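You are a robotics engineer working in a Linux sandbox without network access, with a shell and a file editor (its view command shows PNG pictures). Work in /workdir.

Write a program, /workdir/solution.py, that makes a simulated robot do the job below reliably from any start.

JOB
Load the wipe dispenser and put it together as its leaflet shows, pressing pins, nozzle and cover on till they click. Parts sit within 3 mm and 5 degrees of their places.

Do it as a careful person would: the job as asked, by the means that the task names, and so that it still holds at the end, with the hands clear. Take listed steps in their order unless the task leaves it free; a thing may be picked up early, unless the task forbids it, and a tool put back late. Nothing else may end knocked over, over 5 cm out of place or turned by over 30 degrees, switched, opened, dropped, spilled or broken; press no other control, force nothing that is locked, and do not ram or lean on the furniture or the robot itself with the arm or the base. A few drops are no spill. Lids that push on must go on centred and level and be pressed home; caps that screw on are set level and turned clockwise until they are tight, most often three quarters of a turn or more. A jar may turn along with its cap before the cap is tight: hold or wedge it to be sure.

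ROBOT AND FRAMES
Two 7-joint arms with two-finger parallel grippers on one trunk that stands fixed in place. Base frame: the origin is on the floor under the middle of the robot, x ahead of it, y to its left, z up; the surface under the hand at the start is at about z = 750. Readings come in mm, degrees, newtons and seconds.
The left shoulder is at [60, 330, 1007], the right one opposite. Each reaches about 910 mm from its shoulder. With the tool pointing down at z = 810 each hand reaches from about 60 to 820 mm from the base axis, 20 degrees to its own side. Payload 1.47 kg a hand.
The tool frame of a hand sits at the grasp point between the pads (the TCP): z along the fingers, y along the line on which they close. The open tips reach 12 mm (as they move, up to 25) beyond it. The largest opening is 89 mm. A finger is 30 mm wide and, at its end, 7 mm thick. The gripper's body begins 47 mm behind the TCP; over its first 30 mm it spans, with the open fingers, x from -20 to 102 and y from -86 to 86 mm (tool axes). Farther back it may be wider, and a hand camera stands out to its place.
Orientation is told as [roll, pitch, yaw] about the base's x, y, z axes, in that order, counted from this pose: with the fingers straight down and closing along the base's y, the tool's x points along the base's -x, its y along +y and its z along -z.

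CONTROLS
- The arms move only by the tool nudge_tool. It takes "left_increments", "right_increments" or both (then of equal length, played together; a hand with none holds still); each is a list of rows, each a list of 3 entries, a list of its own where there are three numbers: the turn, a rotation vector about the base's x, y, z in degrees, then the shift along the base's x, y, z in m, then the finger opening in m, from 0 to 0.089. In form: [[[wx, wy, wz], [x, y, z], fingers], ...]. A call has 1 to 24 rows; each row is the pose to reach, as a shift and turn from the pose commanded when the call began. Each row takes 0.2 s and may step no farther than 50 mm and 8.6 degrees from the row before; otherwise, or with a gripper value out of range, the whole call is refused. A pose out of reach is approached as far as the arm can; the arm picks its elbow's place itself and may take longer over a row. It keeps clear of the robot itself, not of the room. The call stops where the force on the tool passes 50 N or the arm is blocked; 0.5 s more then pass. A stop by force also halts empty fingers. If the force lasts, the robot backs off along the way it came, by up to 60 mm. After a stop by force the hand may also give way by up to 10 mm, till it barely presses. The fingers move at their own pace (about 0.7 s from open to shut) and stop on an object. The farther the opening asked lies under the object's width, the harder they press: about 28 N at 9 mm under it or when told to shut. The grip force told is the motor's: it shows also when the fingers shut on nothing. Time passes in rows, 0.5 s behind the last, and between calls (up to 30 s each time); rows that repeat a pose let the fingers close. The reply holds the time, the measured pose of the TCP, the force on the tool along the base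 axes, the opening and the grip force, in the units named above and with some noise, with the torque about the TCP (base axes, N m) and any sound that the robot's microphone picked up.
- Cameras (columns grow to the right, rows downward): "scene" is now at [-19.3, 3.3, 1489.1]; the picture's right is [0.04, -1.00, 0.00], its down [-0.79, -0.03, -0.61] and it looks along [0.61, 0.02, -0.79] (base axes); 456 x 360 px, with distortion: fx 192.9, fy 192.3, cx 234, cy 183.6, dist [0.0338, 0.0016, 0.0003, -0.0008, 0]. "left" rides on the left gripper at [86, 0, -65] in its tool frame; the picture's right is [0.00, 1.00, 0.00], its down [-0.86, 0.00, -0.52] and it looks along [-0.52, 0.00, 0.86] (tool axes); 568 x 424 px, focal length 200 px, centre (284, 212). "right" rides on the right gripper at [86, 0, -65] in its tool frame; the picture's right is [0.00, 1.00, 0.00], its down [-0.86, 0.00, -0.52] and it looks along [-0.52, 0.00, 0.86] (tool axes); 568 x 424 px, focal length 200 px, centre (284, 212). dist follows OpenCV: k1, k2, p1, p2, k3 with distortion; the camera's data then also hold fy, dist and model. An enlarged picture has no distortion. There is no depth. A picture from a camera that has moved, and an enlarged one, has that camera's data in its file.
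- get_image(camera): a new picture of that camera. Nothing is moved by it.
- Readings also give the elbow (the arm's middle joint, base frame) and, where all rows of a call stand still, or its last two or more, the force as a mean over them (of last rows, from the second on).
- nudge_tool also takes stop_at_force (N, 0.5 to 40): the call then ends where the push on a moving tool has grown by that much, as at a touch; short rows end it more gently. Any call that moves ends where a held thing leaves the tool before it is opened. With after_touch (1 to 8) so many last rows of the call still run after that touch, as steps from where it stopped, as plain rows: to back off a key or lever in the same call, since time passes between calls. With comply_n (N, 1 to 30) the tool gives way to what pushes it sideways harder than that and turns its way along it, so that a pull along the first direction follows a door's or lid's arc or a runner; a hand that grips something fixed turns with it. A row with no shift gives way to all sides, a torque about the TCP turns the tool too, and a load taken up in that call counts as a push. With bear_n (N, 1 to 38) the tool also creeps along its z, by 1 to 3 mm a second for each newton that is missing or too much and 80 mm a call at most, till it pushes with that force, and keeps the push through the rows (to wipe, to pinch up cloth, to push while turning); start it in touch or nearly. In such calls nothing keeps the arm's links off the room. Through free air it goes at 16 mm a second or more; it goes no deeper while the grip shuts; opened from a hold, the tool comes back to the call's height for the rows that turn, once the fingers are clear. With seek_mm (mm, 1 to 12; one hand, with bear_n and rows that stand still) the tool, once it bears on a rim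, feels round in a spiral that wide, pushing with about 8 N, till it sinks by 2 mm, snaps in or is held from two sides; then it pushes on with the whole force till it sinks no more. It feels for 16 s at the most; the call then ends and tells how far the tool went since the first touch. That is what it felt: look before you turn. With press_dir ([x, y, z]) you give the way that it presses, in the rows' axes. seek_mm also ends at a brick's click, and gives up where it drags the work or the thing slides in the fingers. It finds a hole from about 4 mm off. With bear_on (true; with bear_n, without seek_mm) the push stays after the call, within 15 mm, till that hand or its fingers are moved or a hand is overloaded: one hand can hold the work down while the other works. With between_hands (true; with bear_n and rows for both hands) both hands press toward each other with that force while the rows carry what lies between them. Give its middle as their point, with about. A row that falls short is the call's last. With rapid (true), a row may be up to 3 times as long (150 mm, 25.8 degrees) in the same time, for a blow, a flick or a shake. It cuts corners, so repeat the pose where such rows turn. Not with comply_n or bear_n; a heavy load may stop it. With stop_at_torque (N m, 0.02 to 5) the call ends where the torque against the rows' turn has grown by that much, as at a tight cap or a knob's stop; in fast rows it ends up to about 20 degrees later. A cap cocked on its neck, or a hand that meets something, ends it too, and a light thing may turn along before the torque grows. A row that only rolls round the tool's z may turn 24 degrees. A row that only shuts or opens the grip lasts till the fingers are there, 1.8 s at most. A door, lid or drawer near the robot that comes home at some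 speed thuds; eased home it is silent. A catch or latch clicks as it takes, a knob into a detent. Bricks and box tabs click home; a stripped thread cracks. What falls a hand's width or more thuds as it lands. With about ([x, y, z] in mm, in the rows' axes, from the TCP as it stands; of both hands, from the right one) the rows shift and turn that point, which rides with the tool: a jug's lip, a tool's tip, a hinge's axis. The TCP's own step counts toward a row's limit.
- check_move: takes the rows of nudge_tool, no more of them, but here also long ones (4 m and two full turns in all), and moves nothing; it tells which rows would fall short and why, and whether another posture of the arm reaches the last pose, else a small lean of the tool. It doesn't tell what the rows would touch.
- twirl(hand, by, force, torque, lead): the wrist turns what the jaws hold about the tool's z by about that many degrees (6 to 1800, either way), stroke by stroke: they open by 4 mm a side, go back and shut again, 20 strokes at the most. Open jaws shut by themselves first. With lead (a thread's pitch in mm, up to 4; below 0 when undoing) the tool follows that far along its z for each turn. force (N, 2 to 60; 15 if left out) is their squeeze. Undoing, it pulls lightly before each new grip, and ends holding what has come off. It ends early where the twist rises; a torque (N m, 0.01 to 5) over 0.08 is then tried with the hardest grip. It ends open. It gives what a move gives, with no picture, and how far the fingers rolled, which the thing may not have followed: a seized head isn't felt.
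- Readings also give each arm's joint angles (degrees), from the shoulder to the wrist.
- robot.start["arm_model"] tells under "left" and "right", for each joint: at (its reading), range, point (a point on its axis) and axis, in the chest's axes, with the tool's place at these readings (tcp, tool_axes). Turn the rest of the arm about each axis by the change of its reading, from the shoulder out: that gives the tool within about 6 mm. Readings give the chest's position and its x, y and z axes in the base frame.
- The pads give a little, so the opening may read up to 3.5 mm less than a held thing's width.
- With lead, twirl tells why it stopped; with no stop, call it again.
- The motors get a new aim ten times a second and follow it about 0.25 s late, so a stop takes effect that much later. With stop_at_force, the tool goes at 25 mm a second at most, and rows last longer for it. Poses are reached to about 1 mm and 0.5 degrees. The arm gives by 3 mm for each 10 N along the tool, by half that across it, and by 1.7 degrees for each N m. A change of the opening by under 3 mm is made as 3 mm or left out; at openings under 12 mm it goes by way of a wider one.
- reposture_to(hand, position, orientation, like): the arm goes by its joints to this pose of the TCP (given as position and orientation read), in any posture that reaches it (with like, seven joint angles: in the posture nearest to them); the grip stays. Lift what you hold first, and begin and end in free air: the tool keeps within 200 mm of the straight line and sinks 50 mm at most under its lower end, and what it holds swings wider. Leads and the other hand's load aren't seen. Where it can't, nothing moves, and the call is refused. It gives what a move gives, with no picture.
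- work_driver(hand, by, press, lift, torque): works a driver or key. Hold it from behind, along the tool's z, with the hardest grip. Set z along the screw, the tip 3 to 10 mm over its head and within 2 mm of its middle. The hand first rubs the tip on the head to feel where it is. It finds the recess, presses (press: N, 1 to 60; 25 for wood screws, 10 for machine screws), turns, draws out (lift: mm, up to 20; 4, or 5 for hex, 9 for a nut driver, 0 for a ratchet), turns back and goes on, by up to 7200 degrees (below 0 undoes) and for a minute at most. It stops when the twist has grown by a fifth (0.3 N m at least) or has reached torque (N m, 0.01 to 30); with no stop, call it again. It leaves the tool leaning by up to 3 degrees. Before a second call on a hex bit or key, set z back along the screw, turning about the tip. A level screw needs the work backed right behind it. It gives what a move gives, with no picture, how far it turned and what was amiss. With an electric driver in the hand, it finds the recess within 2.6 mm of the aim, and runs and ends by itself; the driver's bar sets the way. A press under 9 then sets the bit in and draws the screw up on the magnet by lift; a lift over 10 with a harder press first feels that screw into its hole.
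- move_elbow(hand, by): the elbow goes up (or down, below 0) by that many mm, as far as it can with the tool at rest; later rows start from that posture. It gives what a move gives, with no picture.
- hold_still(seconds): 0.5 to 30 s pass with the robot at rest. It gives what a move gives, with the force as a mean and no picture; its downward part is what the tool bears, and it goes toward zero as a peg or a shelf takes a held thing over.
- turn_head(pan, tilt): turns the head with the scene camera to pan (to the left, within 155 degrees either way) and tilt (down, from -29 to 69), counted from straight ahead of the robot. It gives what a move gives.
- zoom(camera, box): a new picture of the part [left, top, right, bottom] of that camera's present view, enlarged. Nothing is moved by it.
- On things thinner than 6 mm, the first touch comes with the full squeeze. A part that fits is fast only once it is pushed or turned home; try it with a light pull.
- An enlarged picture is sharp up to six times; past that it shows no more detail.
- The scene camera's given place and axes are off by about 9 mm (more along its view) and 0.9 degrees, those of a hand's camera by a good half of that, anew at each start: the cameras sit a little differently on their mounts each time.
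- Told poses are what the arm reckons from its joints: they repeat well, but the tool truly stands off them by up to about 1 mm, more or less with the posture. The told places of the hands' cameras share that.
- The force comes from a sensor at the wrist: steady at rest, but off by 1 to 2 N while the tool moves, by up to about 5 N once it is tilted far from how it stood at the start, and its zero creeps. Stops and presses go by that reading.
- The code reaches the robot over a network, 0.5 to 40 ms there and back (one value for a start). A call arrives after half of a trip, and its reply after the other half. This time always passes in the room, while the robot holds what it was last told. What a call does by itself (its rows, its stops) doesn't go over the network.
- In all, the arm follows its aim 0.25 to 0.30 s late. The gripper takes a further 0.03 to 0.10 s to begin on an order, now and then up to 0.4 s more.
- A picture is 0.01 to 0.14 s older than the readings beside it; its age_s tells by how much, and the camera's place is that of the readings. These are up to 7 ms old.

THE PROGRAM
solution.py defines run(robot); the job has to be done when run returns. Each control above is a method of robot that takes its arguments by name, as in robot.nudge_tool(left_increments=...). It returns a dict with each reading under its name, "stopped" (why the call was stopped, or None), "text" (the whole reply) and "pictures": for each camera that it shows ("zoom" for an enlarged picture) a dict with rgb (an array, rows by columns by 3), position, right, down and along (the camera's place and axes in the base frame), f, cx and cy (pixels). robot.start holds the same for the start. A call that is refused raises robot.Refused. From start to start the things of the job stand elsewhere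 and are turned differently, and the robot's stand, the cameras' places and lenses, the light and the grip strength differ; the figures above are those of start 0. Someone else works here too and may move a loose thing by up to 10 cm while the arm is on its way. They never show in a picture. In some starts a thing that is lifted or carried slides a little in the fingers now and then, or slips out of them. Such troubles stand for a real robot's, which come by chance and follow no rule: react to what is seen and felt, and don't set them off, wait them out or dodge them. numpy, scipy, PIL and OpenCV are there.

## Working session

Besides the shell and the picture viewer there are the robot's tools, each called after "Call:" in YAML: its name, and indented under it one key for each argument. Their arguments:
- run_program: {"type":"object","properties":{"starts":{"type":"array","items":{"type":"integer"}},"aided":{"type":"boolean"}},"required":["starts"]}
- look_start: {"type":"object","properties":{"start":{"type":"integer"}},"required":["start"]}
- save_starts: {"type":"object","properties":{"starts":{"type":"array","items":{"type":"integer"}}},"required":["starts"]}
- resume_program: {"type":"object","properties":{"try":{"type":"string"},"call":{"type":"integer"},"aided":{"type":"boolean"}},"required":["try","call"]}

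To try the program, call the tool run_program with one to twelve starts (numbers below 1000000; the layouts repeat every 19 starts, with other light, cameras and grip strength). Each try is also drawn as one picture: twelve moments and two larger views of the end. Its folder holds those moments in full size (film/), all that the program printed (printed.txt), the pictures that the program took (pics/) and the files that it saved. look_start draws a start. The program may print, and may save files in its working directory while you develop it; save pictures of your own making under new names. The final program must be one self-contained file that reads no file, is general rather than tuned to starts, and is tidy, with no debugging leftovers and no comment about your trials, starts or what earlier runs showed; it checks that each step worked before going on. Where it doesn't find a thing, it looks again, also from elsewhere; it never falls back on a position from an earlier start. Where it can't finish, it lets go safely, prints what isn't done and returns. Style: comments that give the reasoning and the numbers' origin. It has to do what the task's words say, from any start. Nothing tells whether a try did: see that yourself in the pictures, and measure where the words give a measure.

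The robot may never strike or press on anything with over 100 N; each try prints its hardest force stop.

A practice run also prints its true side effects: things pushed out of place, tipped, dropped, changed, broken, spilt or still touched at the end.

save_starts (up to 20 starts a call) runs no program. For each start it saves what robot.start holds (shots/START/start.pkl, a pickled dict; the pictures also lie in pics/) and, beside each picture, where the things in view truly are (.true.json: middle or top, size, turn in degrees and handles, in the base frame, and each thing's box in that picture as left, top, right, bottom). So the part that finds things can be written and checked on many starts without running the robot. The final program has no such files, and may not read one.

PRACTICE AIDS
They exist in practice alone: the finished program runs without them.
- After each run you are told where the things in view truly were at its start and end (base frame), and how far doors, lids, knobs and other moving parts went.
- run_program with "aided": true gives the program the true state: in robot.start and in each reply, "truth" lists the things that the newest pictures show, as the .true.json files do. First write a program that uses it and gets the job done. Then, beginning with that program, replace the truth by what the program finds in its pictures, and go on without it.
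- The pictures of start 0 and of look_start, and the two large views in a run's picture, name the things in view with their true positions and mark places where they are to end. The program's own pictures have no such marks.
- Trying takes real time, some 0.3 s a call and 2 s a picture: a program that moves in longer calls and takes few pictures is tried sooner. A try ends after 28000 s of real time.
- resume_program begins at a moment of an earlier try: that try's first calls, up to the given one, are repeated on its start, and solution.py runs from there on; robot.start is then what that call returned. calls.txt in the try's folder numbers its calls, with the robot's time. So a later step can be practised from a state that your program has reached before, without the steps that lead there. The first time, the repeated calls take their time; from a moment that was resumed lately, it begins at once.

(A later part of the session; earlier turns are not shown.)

View /workdir/pics/m1.png

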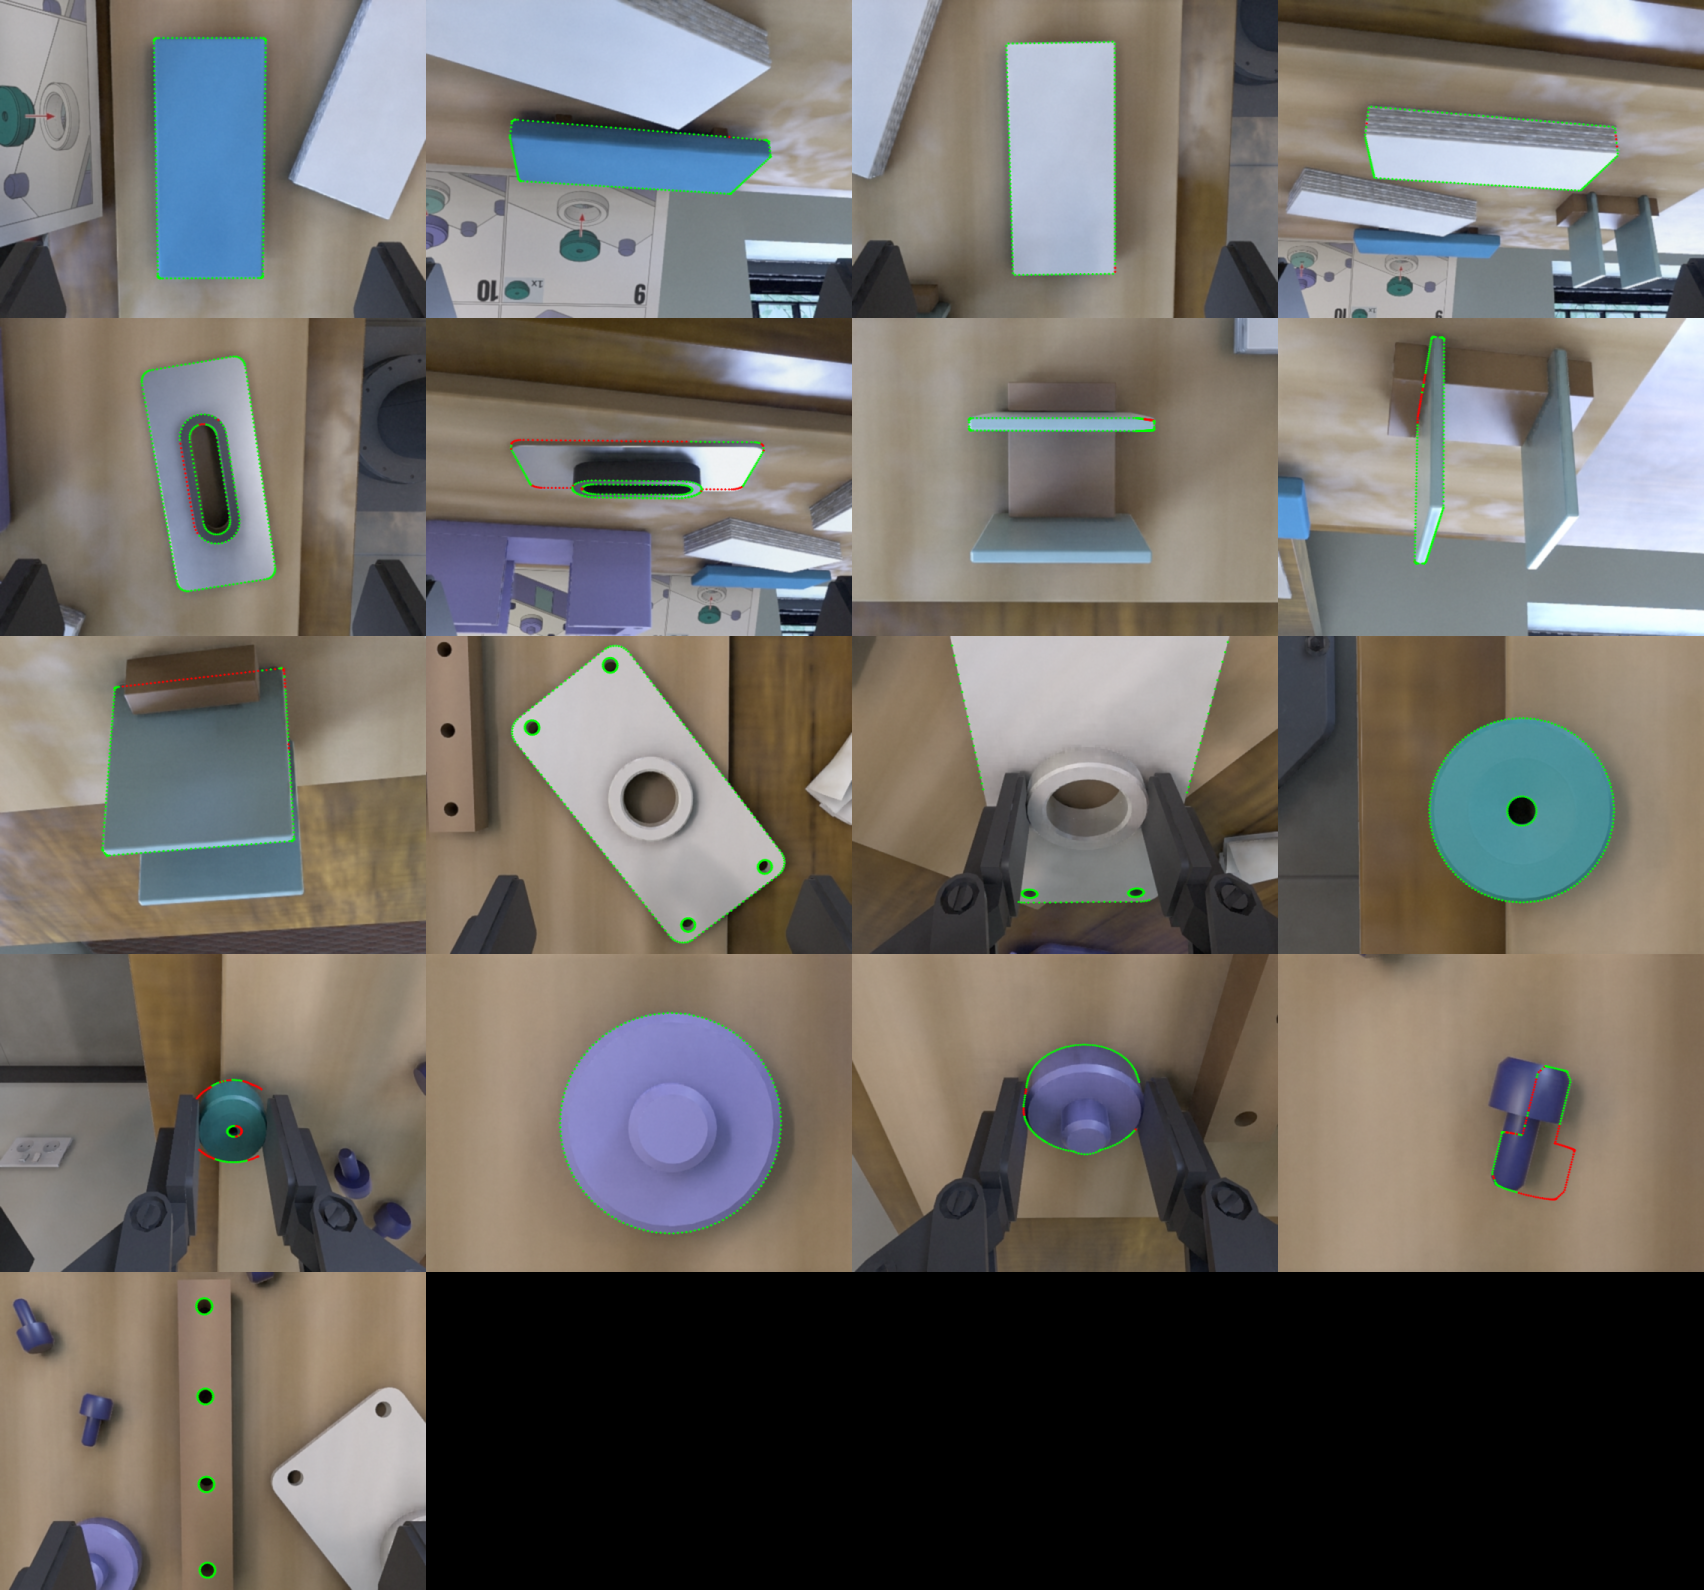

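```bash
cd /workdir; ls; wc -l src/*.py; cat src/a_base.py src/b_shapes.py
```

```text
cal0.py
cal1.py
cal_l0.npy
cal_r0.npy
col.py
kin0.py
lib0.py
mont.py
pics
pk.py
runs
shots
solution.py
src
start0
t1.py
   77 src/a_base.py
  215 src/b_shapes.py
  225 src/c_vision.py
  517 total
"""Loads and assembles the wipe dispenser in the order of its leaflet:
pad, two refills, weight plate, two windows, lid, four pins, nozzle, cover.

Every part goes through the same cycle: find it by colour, fit its model to the
edges in enlarged pictures, plan a grasp that is free at both ends, measure how
it lies in the hand, set it in by touch, and look whether it sits.
Units are mm, degrees and N; poses are 4x4 matrices in the base frame.
"""
import itertools
from functools import cached_property, lru_cache

import cv2
import numpy as np
from scipy.spatial import ConvexHull
from scipy.spatial.transform import Rotation


class Retry(Exception):
    """A step went wrong in a way that a fresh look and a new try may mend."""


# ---------------------------------------------------------------- poses

UP = np.array([0.0, 0.0, 1.0])


def pose(at=(0, 0, 0), roll=0, pitch=0, yaw=0):
    out = np.eye(4)
    out[:3, :3] = Rotation.from_euler('xyz', [roll, pitch, yaw], degrees=True).as_matrix()
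    out[:3, 3] = at
    return out


def apply(T, points):
    return np.asarray(points, float) @ T[:3, :3].T + T[:3, 3]


def inverse(T):
    out = np.eye(4)
    out[:3, :3] = T[:3, :3].T
    out[:3, 3] = -T[:3, 3] @ T[:3, :3]
    return out


def moved(T, shift=(0, 0, 0), turn=(0, 0, 0)):
    """T shifted along, and turned in place about, the base's axes (turn: rotation vector)."""
    out = T.copy()
    out[:3, :3] = Rotation.from_rotvec(np.radians(turn)).as_matrix() @ T[:3, :3]
    out[:3, 3] += shift
    return out


def offset(A, B):
    """The shift and turn for which moved(A, shift, turn) is B."""
    turn = Rotation.from_matrix(B[:3, :3] @ A[:3, :3].T).as_rotvec(degrees=True)
    return B[:3, 3] - A[:3, 3], turn


def raised(T, height):
    return moved(T, height * UP)


def norm(v):
    return float(np.linalg.norm(v))


def angle(u, v):
    return float(np.degrees(np.arccos(np.clip(np.dot(u, v) / norm(u) / norm(v), -1, 1))))


def heading(v):
    return float(np.degrees(np.arctan2(v[1], v[0])))


DOWN = pose(pitch=180)  # the tool's axes at the told orientation [0, 0, 0]


# ---------------------------------------------------------------- shapes

def outline(length, width, radius=0.0, at=(0, 0), z=0.0):
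    """Corners of a level rounded rectangle, counter-clockwise; a circle at the largest radius."""
    points = []
    for k, (sx, sy) in enumerate(((1, 1), (-1, 1), (-1, -1), (1, -1))):
        for a in np.radians(90 * k + np.linspace(0, 90, 11 if radius else 1)):
            points.append((at[0] + sx * (length / 2 - radius) + radius * np.cos(a),
                           at[1] + sy * (width / 2 - radius) + radius * np.sin(a), z))
    points = np.array(points)
    return points[np.linalg.norm(points - np.roll(points, 1, 0), axis=1) > 1e-6]


def circle(diameter, z, at=(0, 0)):
    return outline(diameter, diameter, diameter / 2, at, z)


def along_edge(a, b, spacing):
    """Evenly spread samples of the edge a-b: points, directions and the length of each."""
    length = norm(b - a)
    n = int(np.ceil(length / spacing))
    return (a + np.outer((np.arange(n) + 0.5) / n, b - a),
            np.tile((b - a) / length, (n, 1)), np.full(n, length / n))


class Block:
    """An upright prism with rounded corners; foot and top are chamfers as (inward, upward)."""

    def __init__(self, length, width, low, high, radius=0.0, at=(0, 0), foot=(0, 0), top=(0, 0)):
        self.centre = np.array([at[0], at[1], (low + high) / 2])
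        self.half = np.array([length, width, high - low]) / 2
        self.radius = radius
        self.levels = {(foot[0], low), (0, low + foot[1]), (0, high - top[1]), (top[0], high)}

    @cached_property
    def hull(self):
        return ConvexHull(np.vstack([
            outline(*(2 * self.half[:2] - 2 * inset), max(self.radius - inset, 0), self.centre, z)
            for inset, z in sorted(self.levels)]))

    @cached_property
    def planes(self):
        return np.unique(self.hull.equations.round(6), axis=0)

    def edges(self, spacing):
        """Samples of all edges, each with the normals of the two faces that meet there."""
        hull = self.hull
        for i, (corners, others) in enumerate(zip(hull.simplices, hull.neighbors)):
            for k, j in enumerate(others):
                n0, n1 = hull.equations[i, :3], hull.equations[j, :3]
                if i < j and n0 @ n1 < 0.9999:
                    p, t, w = along_edge(*hull.points[np.delete(corners, k)], spacing)
                    yield p, t, w, np.tile(n0, (len(p), 1)), np.tile(n1, (len(p), 1))

    def distance(self, points):
        """Signed distance of points from the block, leaving the chamfers aside."""
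        q = np.abs(points - self.centre) - self.half
        a, b = q[..., 0] + self.radius, q[..., 1] + self.radius
        side = (np.hypot(np.maximum(a, 0), np.maximum(b, 0))
                + np.minimum(np.maximum(a, b), 0) - self.radius)
        return (np.hypot(np.maximum(side, 0), np.maximum(q[..., 2], 0))
                + np.minimum(np.maximum(side, q[..., 2]), 0))

    def crossing(self, eye, points, grow):
        """Where the rays from eye (0) through points (1) enter the block; inf if they miss."""
        normals, d = self.planes[:, :3], self.planes[:, 3] - grow
        rate = (points - eye) @ normals.T
        rate[np.abs(rate) < 1e-9] = 1e-9
        t = -(normals @ eye + d) / rate
        enter = np.where(rate < 0, t, 0).max(1)
        return np.where(enter < np.where(rate > 0, t, np.inf).min(1), enter, np.inf)

    def skin(self, spacing):
        """Points all over the faces of the block's box."""
        axes = [np.linspace(-h, h, int(np.ceil(2 * h / spacing)) + 1) for h in self.half]
        grid = np.stack(np.meshgrid(*axes), -1).reshape(-1, 3)
        return self.centre + grid[(np.abs(grid) > self.half - 1e-6).any(1)]


def disc(diameter, low, high, **chamfers):
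    return Block(diameter, diameter, low, high, diameter / 2, **chamfers)


class Shape:
    """A rigid thing made of blocks, with its origin under its middle and x along its length.

    tint: its colour as (log R/G, log B/G).  rims: outlines on upward faces that show as
    edges, such as holes.  pattern: what it looks like from above (see Survey)."""

    def __init__(self, name, blocks, tint=None, rims=(), round_=False, outlined=True):
        self.name, self.blocks, self.tint, self.rims = name, blocks, tint, rims
        self.round, self.outlined = round_, outlined
        low = np.min([b.centre - b.half for b in blocks], 0)
        high = np.max([b.centre + b.half for b in blocks], 0)
        self.middle, self.size = (low + high) / 2, high - low
        self.span = norm(self.size) / 2

    @cached_property
    def samples(self):
        """Points, directions, lengths and face normals of the edges, and which are rims."""
        spacing = self.span / 30
        rows = [e for b in self.blocks for e in b.edges(spacing)] if self.outlined else []
        count = sum(len(e[0]) for e in rows)
        for rim in self.rims:
            for a, b in zip(rim, np.roll(rim, -1, 0)):
                p, t, w = along_edge(a, b, spacing)
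                rows.append((p, t, w, np.tile(UP, (len(p), 1)), np.tile(-UP, (len(p), 1))))
        columns = [np.concatenate(c) for c in zip(*rows)]
        return (*columns, np.arange(len(columns[0])) >= count)

    @cached_property
    def corners(self):
        return np.vstack([b.hull.points for b in self.blocks])

    def distance(self, T, points):
        local = apply(inverse(T), points)
        return np.min([b.distance(local) for b in self.blocks], 0)

    def crossing(self, T, eye, points, grow):
        back = inverse(T)
        eye, points = apply(back, eye), apply(back, points)
        return np.min([b.crossing(eye, points, grow) for b in self.blocks], 0)


# The kit. Sizes and tints were measured in enlarged pictures of a calibrated hand camera.
SIGNS = ((1, 1), (1, -1), (-1, 1), (-1, -1))
HOLES = [(75 * sx, 29 * sy) for sx, sy in SIGNS]
CASE_FLOOR, CASE_TOP, LID_TOP, COLLAR_TOP = 12, 72, 78, 88  # over the case's underside
GROOVE = 36.5  # from the case's middle to that of a window's groove


def wall_rim(side):
    """The top face of one half of the case: an end wall and two stubs with their grooves."""
    outer = outline(168, 84, 10, z=CASE_TOP)
    outer = outer[outer[:, 0] > 0]
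    stub = [(24, 42), (24, 38.8), (28, 38.8), (28, 34.2), (24, 34.2), (24, 31), (66, 31)]
    inner = [(x, y, CASE_TOP) for x, y in stub + [(x, -y) for x, y in stub[::-1]]]
    return np.vstack([outer[np.argsort(np.arctan2(outer[:, 1], outer[:, 0]))], inner]) * (side, 1, 1)


CASE = Shape('case', [Block(168, 84, 0, CASE_FLOOR, 10)]
             + [Block(18, 84, 0, CASE_TOP, 8.9, (75 * s, 0)) for s in (1, -1)]
             + [Block(51, 11, 0, CASE_TOP, 0, (49.5 * sx, 36.5 * sy)) for sx, sy in SIGNS],
             (-0.02, 0.47), [wall_rim(1), wall_rim(-1)] + [circle(7.6, CASE_TOP, h) for h in HOLES],
             outlined=False)
PAD = Shape('moisture pad', [Block(127, 57, 0, 10, 1.5, foot=(1, 1), top=(1, 1))], (-0.70, 0.45))
REFILL = Shape('wipe refill', [Block(124, 56, 0, 16)], (-0.06, 0.10))
PLATE = Shape('weight plate', [Block(124, 56, 0, 2, 6), Block(68, 24, 2, 14, 12)], (-0.07, 0.14),
              [outline(68, 24, 12, z=14), outline(58, 14, 7, z=14)])
WINDOW = Shape('side window', [Block(55, 4, 0, 59, 0.7, foot=(0.6, 0.6), top=(0.6, 0.6))],
               (-0.19, 0.06))
LID = Shape('lid', [Block(168, 84, 6, 12, 10), disc(48, 12, 22, top=(1, 1))]
            + [Block(8, 61, 0, 6, 0, (61.5 * s, 0), foot=(2.5, 3)) for s in (1, -1)],
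            (0.03, -0.01), [circle(8.4, 12, h) for h in HOLES])
# A pin stands on its tip: 16 mm of shank under 11 mm of head.
PIN = Shape('corner pin', [disc(7.2, 0, 16, foot=(1.2, 1.8)), disc(16, 16, 27, top=(1.3, 2))],
            (0.0, 0.65), round_=True)
NOZZLE = Shape('nozzle', [disc(31, 0, 8, foot=(1.5, 1.5)), disc(38, 8, 17, top=(1, 1))],
               (-0.81, 0.04), [circle(6, 17)], round_=True)
COVER = Shape('nozzle cover', [disc(48, 0, 14, top=(2, 2)), disc(18, 14, 26, top=(2, 2))],
              (0.01, 0.49), round_=True)

# Fixtures of the parts board, in its frame: origin in the middle of its top, x as the case's.
BOARD_THICKNESS = 12
BOARD = Shape('board', [Block(800, 320, -BOARD_THICKNESS, 0)])
CASE_ON_BOARD = pose((0, 45, 0))
RACK = Shape('pin rack', [Block(160, 26, 0, 17)], (0.25, -0.3),
             [circle(8, 17, (x, 0)) for x in (-67.5, -22.5, 22.5, 67.5)], outlined=False)
RACK_ON_BOARD = pose((225, -5, 0))
WINDOWS_ON_BOARD = [pose((x, 0, 0), yaw=90) for x in (-326, -366)]
STANDS = Shape('stands', [Block(72, 40, 0, 12, 0, (-346, 0)), Block(100, 46, 0, 8, 0, (-215, 105))])
# The leaflet leans back by 20 degrees from a line 10 mm behind the board.
LEAFLET = Shape('leaflet', [Block(420, 100, 0, 285, 0, (0, 50))])
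LEAFLET_ON_BOARD = pose((-40, 168, -BOARD_THICKNESS), roll=-20)


def tip_reach(opening):
    """How far the fingertips lie beyond the TCP: they swing on 55 mm links (felt on the board)."""
    return np.sqrt(55 ** 2 - (opening / 2 - 9) ** 2) - 29.7


@lru_cache(maxsize=None)
def fingers(opening):
    """The moving parts of the gripper in the tool frame, as the other hand's camera shows them."""
    tip, y = tip_reach(opening), opening / 2
    blocks = []
    for s in (1, -1):
        for length, inner, outer, low, high in ((30, 0, 7, -40, 0), (16, 7, 14, -45, -8),
                                                (29, 3, 19, -58, -40), (14, 14, 32, -70, -50),
                                                (14, 30, 52 - max(y - 30, 0) * 0.7, -86, -62)):
            blocks.append(Block(length, outer - inner, tip + low, tip + high, 0,
                                (0, s * (y + (inner + outer) / 2))))
    return Shape('fingers', blocks)


# Palm, its upper part, the box on its back, camera, camera stalk, flange and wrist.
PALM = Shape('palm', [Block(48, 104, -85, -47, 0, (4, 0)), Block(68, 104, -155, -85, 0, (1, 0)),
                      Block(26, 30, -122, -78, 0, (-44, 0)), Block(35, 26, -102, -65, 0, (90, 0)),
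                      Block(45, 12, -130, -88, 0, (55, 0)), Block(80, 80, -290, -155)])


@lru_cache(maxsize=None)
def finger_points(opening):
    blocks = fingers(opening).blocks
    points = np.vstack([b.skin(5 if i % 5 < 2 else 10) for i, b in enumerate(blocks)])
    # The pads' corners are rounded by 3 mm.
    corner = (np.abs(points[:, 0]) > 14.9) & (points[:, 2] > tip_reach(opening) - 0.1)
    points[corner] -= 0.9 * np.column_stack(
        [np.sign(points[corner, 0]), np.zeros(corner.sum()), np.ones(corner.sum())])
    return points


PALM_POINTS = np.vstack([b.skin(16) for b in PALM.blocks])
```

```bash
cd /workdir; cat src/c_vision.py; cat t1.py; cat kin0.py lib0.py; cat pk.py
```

```text
# ---------------------------------------------------------------- pictures and model fits

PICTURE = np.array([568, 424])
CAMERA_IN_TOOL = pose((86, 0, -65), pitch=-31.2) @ pose(yaw=90)  # axes: right, down, along
SHADE = 0.35  # weight of brightness beside tint: shadows change the former, hardly the latter


def colours(rgb):
    """Per pixel (log R/G, log B/G, weighted log brightness); +4 calms the grain in the dark."""
    x = rgb.astype(np.float32) + 4
    return np.dstack([np.log(x[..., 0] / x[..., 1]), np.log(x[..., 2] / x[..., 1]),
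                      SHADE * np.log(x.mean(2))])


def pick_pixels(image, uv):
    """Interpolated values at picture coordinates, which count from the picture's corner."""
    uv = (uv - 0.5).astype(np.float32)
    return cv2.remap(image, uv[..., 0], uv[..., 1], cv2.INTER_LINEAR,
                     borderMode=cv2.BORDER_REPLICATE)


class Shot:
    """One picture with its camera; `screens` are the (shape, pose) pairs that may hide things."""

    def __init__(self, picture, arm=None, screens=()):
        self.rgb = cv2.GaussianBlur(picture['rgb'].astype(np.float32), (0, 0), 0.7)
        self.f, self.centre = picture['f'], np.array([picture['cx'], picture['cy']])
        self.told = np.eye(4)
        self.told[:3, :3] = Rotation.from_matrix(
            np.transpose([picture['right'], picture['down'], picture['along']])).as_matrix()
        self.told[:3, 3] = picture['position']
        self.arm, self.screens = arm, list(screens)

    @property
    def camera(self):
        return self.told @ self.arm.mount_error if self.arm else self.told

    @cached_property
    def colours(self):
        return colours(self.rgb)

    def project(self, points):
        local = apply(inverse(self.camera), points)
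        depth = np.maximum(local[..., 2], 1.0)
        return self.centre + self.f * local[..., :2] / depth[..., None], depth

    def inside(self, uv, border=4):
        return ((uv > border) & (uv < np.array(self.rgb.shape[1::-1]) - border)).all(-1)

    def hidden(self, points, others=(), grow=1.0):
        out = np.zeros(len(points), bool)
        for shape, T in [*self.screens, *others]:
            out |= shape.crossing(T, self.camera[:3, 3], points, grow) < 1
        return out


class Edges:
    """The edges that a shape at a pose should show in a shot: its outline and its rims."""

    def __init__(self, shot, shape, T, others=()):
        self.shot, self.shape = shot, shape
        p, t, length, n0, n1, rim = shape.samples
        eye = shot.camera[:3, 3]
        sight = apply(inverse(T), eye) - p
        f0, f1 = (n0 * sight).sum(1), (n1 * sight).sum(1)
        keep = np.flatnonzero(np.where(rim, f0 > 0.2 * np.linalg.norm(sight, axis=1), f0 * f1 < 0))
        keep = keep[shot.inside(shot.project(apply(T, p[keep]))[0])]
        world = apply(T, p[keep])
        own = shape.crossing(T, eye, world, -0.1)
        keep = keep[np.where(rim[keep], own > 1, np.isinf(own)) & ~shot.hidden(world, others)]
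        self.local, self.rim, self.length = p[keep], rim[keep], length[keep]
        self.world = apply(T, self.local)
        self.uv, depth = shot.project(self.world)
        self.scale = shot.f / depth  # pixels per mm
        way = shot.project(apply(T, self.local + 0.5 * t[keep]))[0] - self.uv
        self.length = self.length * np.linalg.norm(way, axis=1) / (0.5 * self.scale)
        normal = way[:, ::-1] * (1, -1) / (np.linalg.norm(way, axis=1, keepdims=True) + 1e-9)
        outward = np.abs(f1[keep, None]) * n0[keep] + np.abs(f0[keep, None]) * n1[keep]
        outward /= np.linalg.norm(outward, axis=1, keepdims=True) + 1e-9
        out = shot.project(apply(T, self.local + 0.5 * outward))[0] - self.uv
        self.normal = normal * np.where((normal * out).sum(1) < 0, -1, 1)[:, None]

    def strength(self, inner, outer):
        """How much a step from colour inner to outer looks like one of these edges.

        An outline has the part's tint on its inner side; a rim is any step in brightness."""
        rim = self.rim.reshape((-1,) + (1,) * (inner.ndim - 2))
        off_in, off_out = (np.linalg.norm(c[..., :2] - self.shape.tint, axis=-1) for c in (inner, outer))
        slack = 0.12 + 0.4 * norm(self.shape.tint)
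        gate = np.clip(2 - off_in / slack, 0.1, 1) * np.clip(1 + (off_out - off_in) / 0.08, 0.1, 1)
        step = np.linalg.norm(outer - inner, axis=-1)
        return np.where(rim, step, step * gate)

    def search(self, reach):
        """For each sample the way (pixels along its normal) to the edge, and that edge's strength."""
        wide = np.maximum(reach * self.scale, 2.0)
        steps = np.arange(-int(wide.max()) - 4, int(wide.max()) + 5, dtype=float)
        uv = self.uv[:, None] + steps[:, None] * self.normal[:, None]
        aside = 1.2 * self.normal[:, None, ::-1] * (1, -1)
        rgb = sum(pick_pixels(self.shot.rgb, uv + k * aside) for k in (-1, 0, 1)) / 3
        c = colours(rgb)
        strength = self.strength(c[:, :-4], c[:, 4:])
        place = steps[2:-2]
        best = np.argmax(np.sqrt(strength) * np.exp(-0.5 * (place / wide[:, None]) ** 2)
                         * (np.abs(place) <= wide[:, None]), 1)
        # Logarithms draw a blurred edge toward its dark side, so its exact place is
        # taken from the plain colour step, by a parabola through the steepest slope.
        rows = np.arange(len(best))
        way = rgb[rows, best + 4] - rgb[rows, best]
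        slope = np.einsum('ijk,ik->ij', rgb[:, 3:-1] - rgb[:, 1:-3], way)
        near = np.clip(best[:, None] + np.arange(-1, 2), 1, len(place) - 2)
        peak = near[rows, np.argmax(slope[rows[:, None], near], 1)]
        a, b, d = (slope[rows, peak + k] for k in (-1, 0, 1))
        fine = np.clip(0.5 * (a - d) / np.minimum(a - 2 * b + d, -1e-6), -1, 1)
        return place[peak] + fine, strength[rows, best]

    def sensitivity(self, origin):
        """Pixels along the normals per mm of shift and per degree of turn about origin."""
        R = self.shot.camera[:3, :3]
        ray = (self.uv - self.shot.centre) / self.shot.f
        push = (np.column_stack([self.normal, -(self.normal * ray).sum(1)]) @ R.T) * self.scale[:, None]
        return np.hstack([push, np.radians(np.cross(self.world - origin, push))])

    def best_shift(self, reach):
        """The shift across the view, up to reach, that lays the most samples on edges."""
        scale = float(np.median(self.scale))
        stride = max(scale * reach / 14, 1.0)
        soft = cv2.GaussianBlur(self.shot.colours, (0, 0), 0.7 * stride)
        line = np.arange(-reach * scale, reach * scale + 1, stride)
        grid = np.stack(np.meshgrid(line, line), -1).reshape(-1, 2)
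        uv, step = self.uv[:, None] + grid, (1 + stride) * self.normal[:, None]
        strength = self.strength(pick_pixels(soft, uv - step), pick_pixels(soft, uv + step))
        best = grid[np.argmax(self.length @ np.sqrt(np.minimum(strength, 0.4)))]
        return self.shot.camera[:3, :2] @ best / scale


EDGE_MIN = 0.035  # colour steps under this are grain or the pattern of the wood
FREE = (30, 30, 30, 30, 30, 30)  # how far a pose may be off: mm along, degrees about x, y, z


def weigh(edges, gap, strength, reach):
    """Weights that mute faint edges and those much farther off than the search expects."""
    tolerance = np.maximum(0.35 * reach * edges.scale, 0.7)
    return (edges.length * np.clip(strength / EDGE_MIN - 0.7, 0, 1)
            / (1 + (gap / tolerance) ** 2) ** 2 / tolerance ** 2)


def fit(shape, T, shots, slack=FREE, others=(), reach=3.0, shift=0.0, axes=np.eye(3)):
    """Moves the pose T till the shape's edges lie on those in the shots.

    slack tells, along and about `axes`, how far T may be off; reach is the first search
    width at the edges, after a coarse shift of up to `shift`. Returns the pose and the
    share of the visible edges that then lie on a real one."""
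    first = T
    frame = np.kron(np.eye(2), axes)
    prior = frame @ np.diag(0.3 / np.square(np.array(slack, float))) @ frame.T
    if shift:
        edges = Edges(shots[0], shape, T, others)
        if len(edges.uv) < 8:
            return T, 0.0
        way = edges.best_shift(shift)
        sight = apply(T, shape.middle) - shots[0].camera[:3, 3]
        if slack[2] < 3 and axes[2, 2] > 0.99:  # a thing of known height slides along the view
            way -= sight * way[2] / sight[2]
        first = T = moved(T, way)
    for width in np.geomspace(reach, 0.6, 8):
        origin = apply(T, shape.middle)
        gone = np.r_[origin - apply(first, shape.middle), offset(first, T)[1]]
        H, g = prior.copy(), -prior @ gone
        if shape.round:  # its spin can't be seen
            H[3:, 3:] += 10 * np.outer(T[:3, 2], T[:3, 2])
        for shot in shots:
            edges = Edges(shot, shape, T, others)
            if len(edges.uv) >= 8:
                gap, strength = edges.search(width)
                J, w = edges.sensitivity(origin), weigh(edges, gap, strength, width)
                H += J.T @ (w[:, None] * J)
                g += J.T @ (w * gap)
        step = np.linalg.solve(H, g)
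        T = moved(T, turn=step[3:])
        T[:3, 3] += origin + step[:3] - apply(T, shape.middle)
    return T, min(support(shape, T, shot, others) for shot in shots)


def support(shape, T, shot, others=()):
    """The share of the shape's visible edges that the shot shows within 0.4 mm (or 1 pixel)."""
    edges = Edges(shot, shape, T, others)
    if edges.length.sum() < 1.2 * shape.span:  # too little of it is in sight to tell
        return 0.0
    gap, strength = edges.search(0.8)
    good = (np.abs(gap) < np.maximum(0.4 * edges.scale, 1.0)) & (strength > EDGE_MIN)
    return float(edges.length[good].sum() / edges.length.sum())


def calibrate(arm, views):
    """Finds how the camera sits on its mount from (shot, pose of the case fitted in it) pairs.

    With the right mount all views agree on one upright pose of the case. Returns that pose
    and the remaining scatter in mm."""
    marks = []
    for shot, T in views:
        edges = Edges(shot, CASE, T)
        gap, strength = edges.search(0.6)
        marks.append((shot, edges, edges.uv + gap[:, None] * edges.normal,
                      np.sqrt(weigh(edges, gap, strength, 0.6))))
    start = arm.mount_error
    mean = np.mean([T[:3, 3] for _, T in views], 0)
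    yaw = heading(views[0][1][:3, 0])

    def misses(x):
        arm.mount_error = start @ moved(np.eye(4), x[:3], x[3:6])
        case = pose(mean + x[6:9], yaw=yaw + x[9])
        return np.concatenate([w * ((shot.project(apply(case, e.local))[0] - uv) * e.normal).sum(1)
                               for shot, e, uv, w in marks] + [x[:3] / 5, x[3:6] * 2])

    x = np.zeros(10)
    for _ in range(4):
        r = misses(x)
        J = np.transpose([(misses(x + 1e-3 * d) - r) / 1e-3 for d in np.eye(10)])
        x -= np.linalg.lstsq(J, r, rcond=None)[0]
    r = misses(x)
    scatter = np.sqrt(r @ r / sum((w * e.scale) @ (w * e.scale) for _, e, _, w in marks))
    return pose(mean + x[6:9], yaw=yaw + x[9]), float(scatter)


import time
exec(''.join(open(f'src/{n}.py').read() for n in('a_base','b_shapes','c_vision')))
from pk import load,sheet
class FA: mount_error=np.eye(4)
def draw(shot,items,others=()):
    im=(255*(np.clip(shot.rgb,0,255)/255)**0.75).astype(np.uint8).copy()
    for sh,T in items:
        e=Edges(shot,sh,T,others)
        if len(e.uv)==0: continue
        gap,st=e.search(0.8); good=(np.abs(gap)<np.maximum(0.4*e.scale,1))&(st>EDGE_MIN)
        for (u,v),g in zip(e.uv,good): cv2.circle(im,(int(u*16-8),int(v*16-8)),14,(0,255,0) if g else (255,0,0),-1,cv2.LINE_AA,4)
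    return im
def mk(p,arm):
    h=p['hand']; st=p['state']; tool=pose(st[h+'_position'],*st[h+'_orientation'])@DOWN
    s=Shot(p,arm,[(fingers(round(st[h+'_grip_width'])),tool)]); s.tool=tool; return s
def fmt(T): return '%s %s'%(T[:3,3].round(2),Rotation.from_matrix(T[:3,:3]).as_euler('xyz',degrees=True).round(2))
if __name__=='__main__':
    arms={}
    for run,tag,h in(('006_start0','case','right'),('007_start0','caseL','left')):
        arm=arms[h]=FA(); views=[]
        for p in load(run):
            if p['tag']!=tag: continue
            s=mk(p,arm); t=time.time()
            T,q=fit(CASE,pose((600,10,762),yaw=-90),[s],(30,30,30,1,1,5),shift=20,reach=4); print(fmt(T),round(q,2),round(time.time()-t,2)); views.append((s,T))
        T,sc=calibrate(arm,views); print('CAL',fmt(T),sc,fmt(arm.mount_error))
    P=load('007_start0'); ims=[]
    init={'pad':(PAD,pose((661,224,770),yaw=-89)),'refill':(REFILL,pose((460,249,762),yaw=92)),'plate':(PLATE,pose((448,61,762),yaw=-79)),'win':(WINDOW,pose((555,336,762))),'lid':(LID,pose((665,-280,762),yaw=127)),'nozzle':(NOZZLE,pose((398,-121,762))),'cover':(COVER,pose((488,-286,762))),'pin':(PIN,pose((490,-207,770),pitch=90,yaw=-105)@pose((0,0,-13.5))),'rack':(RACK,pose((550,-215,762),yaw=-90))}
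    for p in P:
        k=p['tag'].split('_')[0]
        if k in init and not p['tag'].endswith('under'):
            s=mk(p,arms[p['hand']]); sh,T=init[k]; t=time.time(); T,q=fit(sh,T,[s],shift=5)
            print(p['tag'],fmt(T),round(q,2),round(time.time()-t,2)); ims.append(draw(s,[(sh,T)]))
    sheet(ims,cols=4,scale=0.75)
def rot(axis, deg):
    x,y,z=axis; a=np.radians(deg); K=np.array([[0,-z,y],[z,0,-x],[-y,x,0]])
    return np.eye(3)+np.sin(a)*K+(1-np.cos(a))*K@K
class Kin:
    def __init__(s,start,hand):
        m=start['arm_model'][hand]; o=np.array(start['chest position']); C=np.array(start['chest axes']).T
        s.at=np.array(m['at']); s.rng=np.array(m['range']); s.pt=np.array(m['point'])@C.T+o
        s.ax=np.array(m['axis'])@C.T; s.ax/=np.linalg.norm(s.ax,axis=1)[:,None]
        s.tcp=C@m['tcp']+o; s.R=Rot.from_matrix(C@np.array(m['tool_axes']).T).as_matrix()
    def fk(s,q):
        R=np.eye(3); t=np.zeros(3); P=[];Ax=[]
        for p,a,d in zip(s.pt,s.ax,q-s.at):
            P.append(R@p+t); Ax.append(R@a); r=rot(a,d); t=t+R@(p-r@p); R=R@r
        return R@s.tcp+t,R@s.R,np.array(P),np.array(Ax)
    def ik(s,p,R,q0,iters=60):
        q=np.array(q0,float); fr=[0,1,3,4,5,6]; q[2]=0
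        for _ in range(iters):
            pc,Rc,P,Ax=s.fk(q)
            e=np.r_[(p-pc)/300,Rot.from_matrix(R@Rc.T).as_rotvec()]
            if np.abs(e).max()<1e-4: 
                q=(q+180)%360-180; q[3]%=360
                return q
            J=np.vstack([np.cross(Ax,pc-P).T/300,Ax.T])[:,fr]
            d=np.degrees(np.linalg.solve(J.T@J+1e-4*np.eye(6),J.T@e))
            q[fr]+=d*min(1,25/np.abs(d).max())
        return None
def rep(a,hand,p,rpy):
    k=Kin(a.r.start,hand); q=k.ik(np.array(p,float),Rm(rpy)@R0,[20,10,0,100,0,70,0])
    t=a.last['time_s']
    try:
        a.last=a.r.reposture_to(hand=hand,position=[float(v) for v in p],orientation=[float(v) for v in rpy],like=np.clip(q,k.rng[:,0]+2,k.rng[:,1]-2).tolist())
        a.show(hand,'rep %s dt %.1f'%(np.round(q).tolist(),a.last['time_s']-t))
    except a.r.Refused as e: print('REFUSED',p,rpy,q,e)
def aim(a,hand,P,dist,rpy):
    R=Rm(rpy)@R0
    p=np.array(P)-dist*(R@[-.5183,0,.8552])-R@[86,0,-65]
    rep(a,hand,p,rpy); a.go(hand,p,rpy,quiet=True)
import numpy as np, cv2, pickle
from scipy.spatial.transform import Rotation as Rot
R0=np.diag([-1.,1,-1])
def Rm(rpy): return Rot.from_euler('xyz',rpy,degrees=True).as_matrix()
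def proj(pic,P):
    d=np.array(P,float)-pic['position']
    z=d@pic['along']
    return np.stack([pic['cx']+pic['f']*(d@pic['right'])/z,pic['cy']+pic['f']*(d@pic['down'])/z],-1)
class A:
    def __init__(s,robot):
        s.r=robot; s.last=robot.start; s.n=0; s.pics=[]
        s.g={h:s.last[h+'_grip_width']/1000 for h in('left','right')}
    def show(s,hand,tag=''):
        l=s.last
        print(tag,hand,l[hand+'_position'],l[hand+'_orientation'],'F',l[hand+'_wrist_force'],'w',l[hand+'_grip_width'],l[hand+'_gripper_force'],l['stopped'],np.round(l[hand+'_joint angles']).astype(int).tolist(),l.get('sound') or '')
    def go(s,hand,p,rpy,g=None,step=40,hold=2,quiet=False,**kw):
        if g is not None: s.g[hand]=g/1000
        g=min(s.g[hand],0.089)
        p0=np.array(s.last[hand+'_position']); Ra=Rm(s.last[hand+'_orientation'])
        w=Rot.from_matrix(Rm(rpy)@Ra.T).as_rotvec(degrees=True); d=np.array(p)-p0
        n=int(max(1,np.ceil(np.linalg.norm(d)/step),np.ceil(np.linalg.norm(w)/8)))
        rows=[[list(w*(i+1)/n),list(d*(i+1)/n/1000),g] for i in range(n)]
        rows=(rows+[rows[-1]]*hold)[:24]
        s.last=s.r.nudge_tool(**{hand+'_increments':rows},**kw)
        if not quiet: s.show(hand)
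    def grip(s,hand,g):
        s.g[hand]=g/1000
        s.last=s.r.nudge_tool(**{hand+'_increments':[[[0,0,0],[0,0,0],g/1000]]*4}); s.show(hand,'grip')
    def cam(s,hand):
        p=np.array(s.last[hand+'_position']); R=Rm(s.last[hand+'_orientation'])@R0
        return dict(position=p+R@[86,0,-65],right=R@[0,1,0],down=R@[-.8552,0,-.5183],along=R@[-.5183,0,.8552],f=200,cx=284,cy=212)
    def aim(s,hand,P,dist,rpy,g=None):
        R=Rm(rpy)@R0
        s.go(hand,np.array(P)-dist*(R@[-.5183,0,.8552])-R@[86,0,-65],rpy,g,hold=3)
    def zoom(s,hand,P,k=6,tag=''):
        u,v=proj(s.cam(hand),P); w,h=568/k,424/k
        l=min(max(u-w/2,0),568-w); t=min(max(v-h/2,0),424-h)
        r=s.r.zoom(camera=hand,box=[l,t,l+w,t+h])
        p=dict(r['pictures']['zoom']); p['hand']=hand; p['tag']=tag; p['box']=[l,t,l+w,t+h]
        p['state']={k:v for k,v in s.last.items() if k not in('pictures','text','arm_model')}
        s.pics.append(p)
        return p
    def save(s): pickle.dump(s.pics,open('shots.pkl','wb'))
import pickle,cv2,numpy as np
def load(run): return pickle.load(open(f'/workdir/runs/{run}/shots.pkl','rb'))
def sheet(ims,out='/workdir/pics/m1.png',cols=3,scale=1):
    ims=[np.ascontiguousarray(i) for i in ims]
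    h=max(i.shape[0] for i in ims); w=max(i.shape[1] for i in ims); res=[]
    for i in ims:
        c=np.zeros((h,w,3),np.uint8); c[:i.shape[0],:i.shape[1]]=i; res.append(c)
    while len(res)%cols: res.append(np.zeros((h,w,3),np.uint8))
    m=np.vstack([np.hstack(res[i:i+cols]) for i in range(0,len(res),cols)])
    if scale!=1: m=cv2.resize(m,None,fx=scale,fy=scale,interpolation=cv2.INTER_AREA if scale<1 else cv2.INTER_CUBIC)
    cv2.imwrite(out,m[...,::-1])
from scipy.spatial.transform import Rotation as Rot
R0=np.diag([-1.,1,-1])
def Rm(rpy): return Rot.from_euler('xyz',rpy,degrees=True).as_matrix()
def campose(p,cal=None):
    R=np.array([p['right'],p['down'],p['along']],float).T; t=np.array(p['position'],float)
    if cal is not None: t=t+R@cal[3:6]; R=R@Rot.from_rotvec(cal[:3]).as_matrix()
    return R,t
def proj(p,P,cal=None):
    R,t=campose(p,cal); d=(np.array(P,float)-t)@R
    f=p['f']*(1+(cal[6] if cal is not None and len(cal)>6 else 0))
    return d[...,:2]/d[...,2:]*f+[p['cx'],p['cy']]
def rect(p,o,u,v,ur,vr,s,cal=None,grid=10,gam=0.7):
    U,V=np.meshgrid(np.arange(ur[0],ur[1],1/s),np.arange(vr[0],vr[1],1/s))
    P=np.array(o,float)+U[...,None]*np.array(u,float)+V[...,None]*np.array(v,float)
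    uv=(proj(p,P,cal)-0.5).astype(np.float32)
    im=cv2.remap(p['rgb'],uv[...,0],uv[...,1],cv2.INTER_CUBIC)
    im=(255*(im/255.)**gam).astype(np.uint8)
    if grid:
        ov=im.copy()
        for a in np.arange(np.ceil(ur[0]/grid)*grid,ur[1],grid):
            x=int(round((a-ur[0])*s)); cv2.line(ov,(x,0),(x,im.shape[0]),(255,0,0) if a%(5*grid)==0 else (255,255,0),1)
        for a in np.arange(np.ceil(vr[0]/grid)*grid,vr[1],grid):
            y=int(round((a-vr[0])*s)); cv2.line(ov,(0,y),(im.shape[1],y),(255,0,0) if a%(5*grid)==0 else (255,255,0),1)
        im=cv2.addWeighted(im,0.7,ov,0.3,0)
        for a in np.arange(np.ceil(ur[0]/grid/2)*grid*2,ur[1],grid*2): cv2.putText(im,'%d'%a,(int((a-ur[0])*s)-8,10),0,0.35,(0,255,0),1)
        for a in np.arange(np.ceil(vr[0]/grid/2)*grid*2,vr[1],grid*2): cv2.putText(im,'%d'%a,(0,int((a-vr[0])*s)+4),0,0.35,(0,255,0),1)
    return im
```

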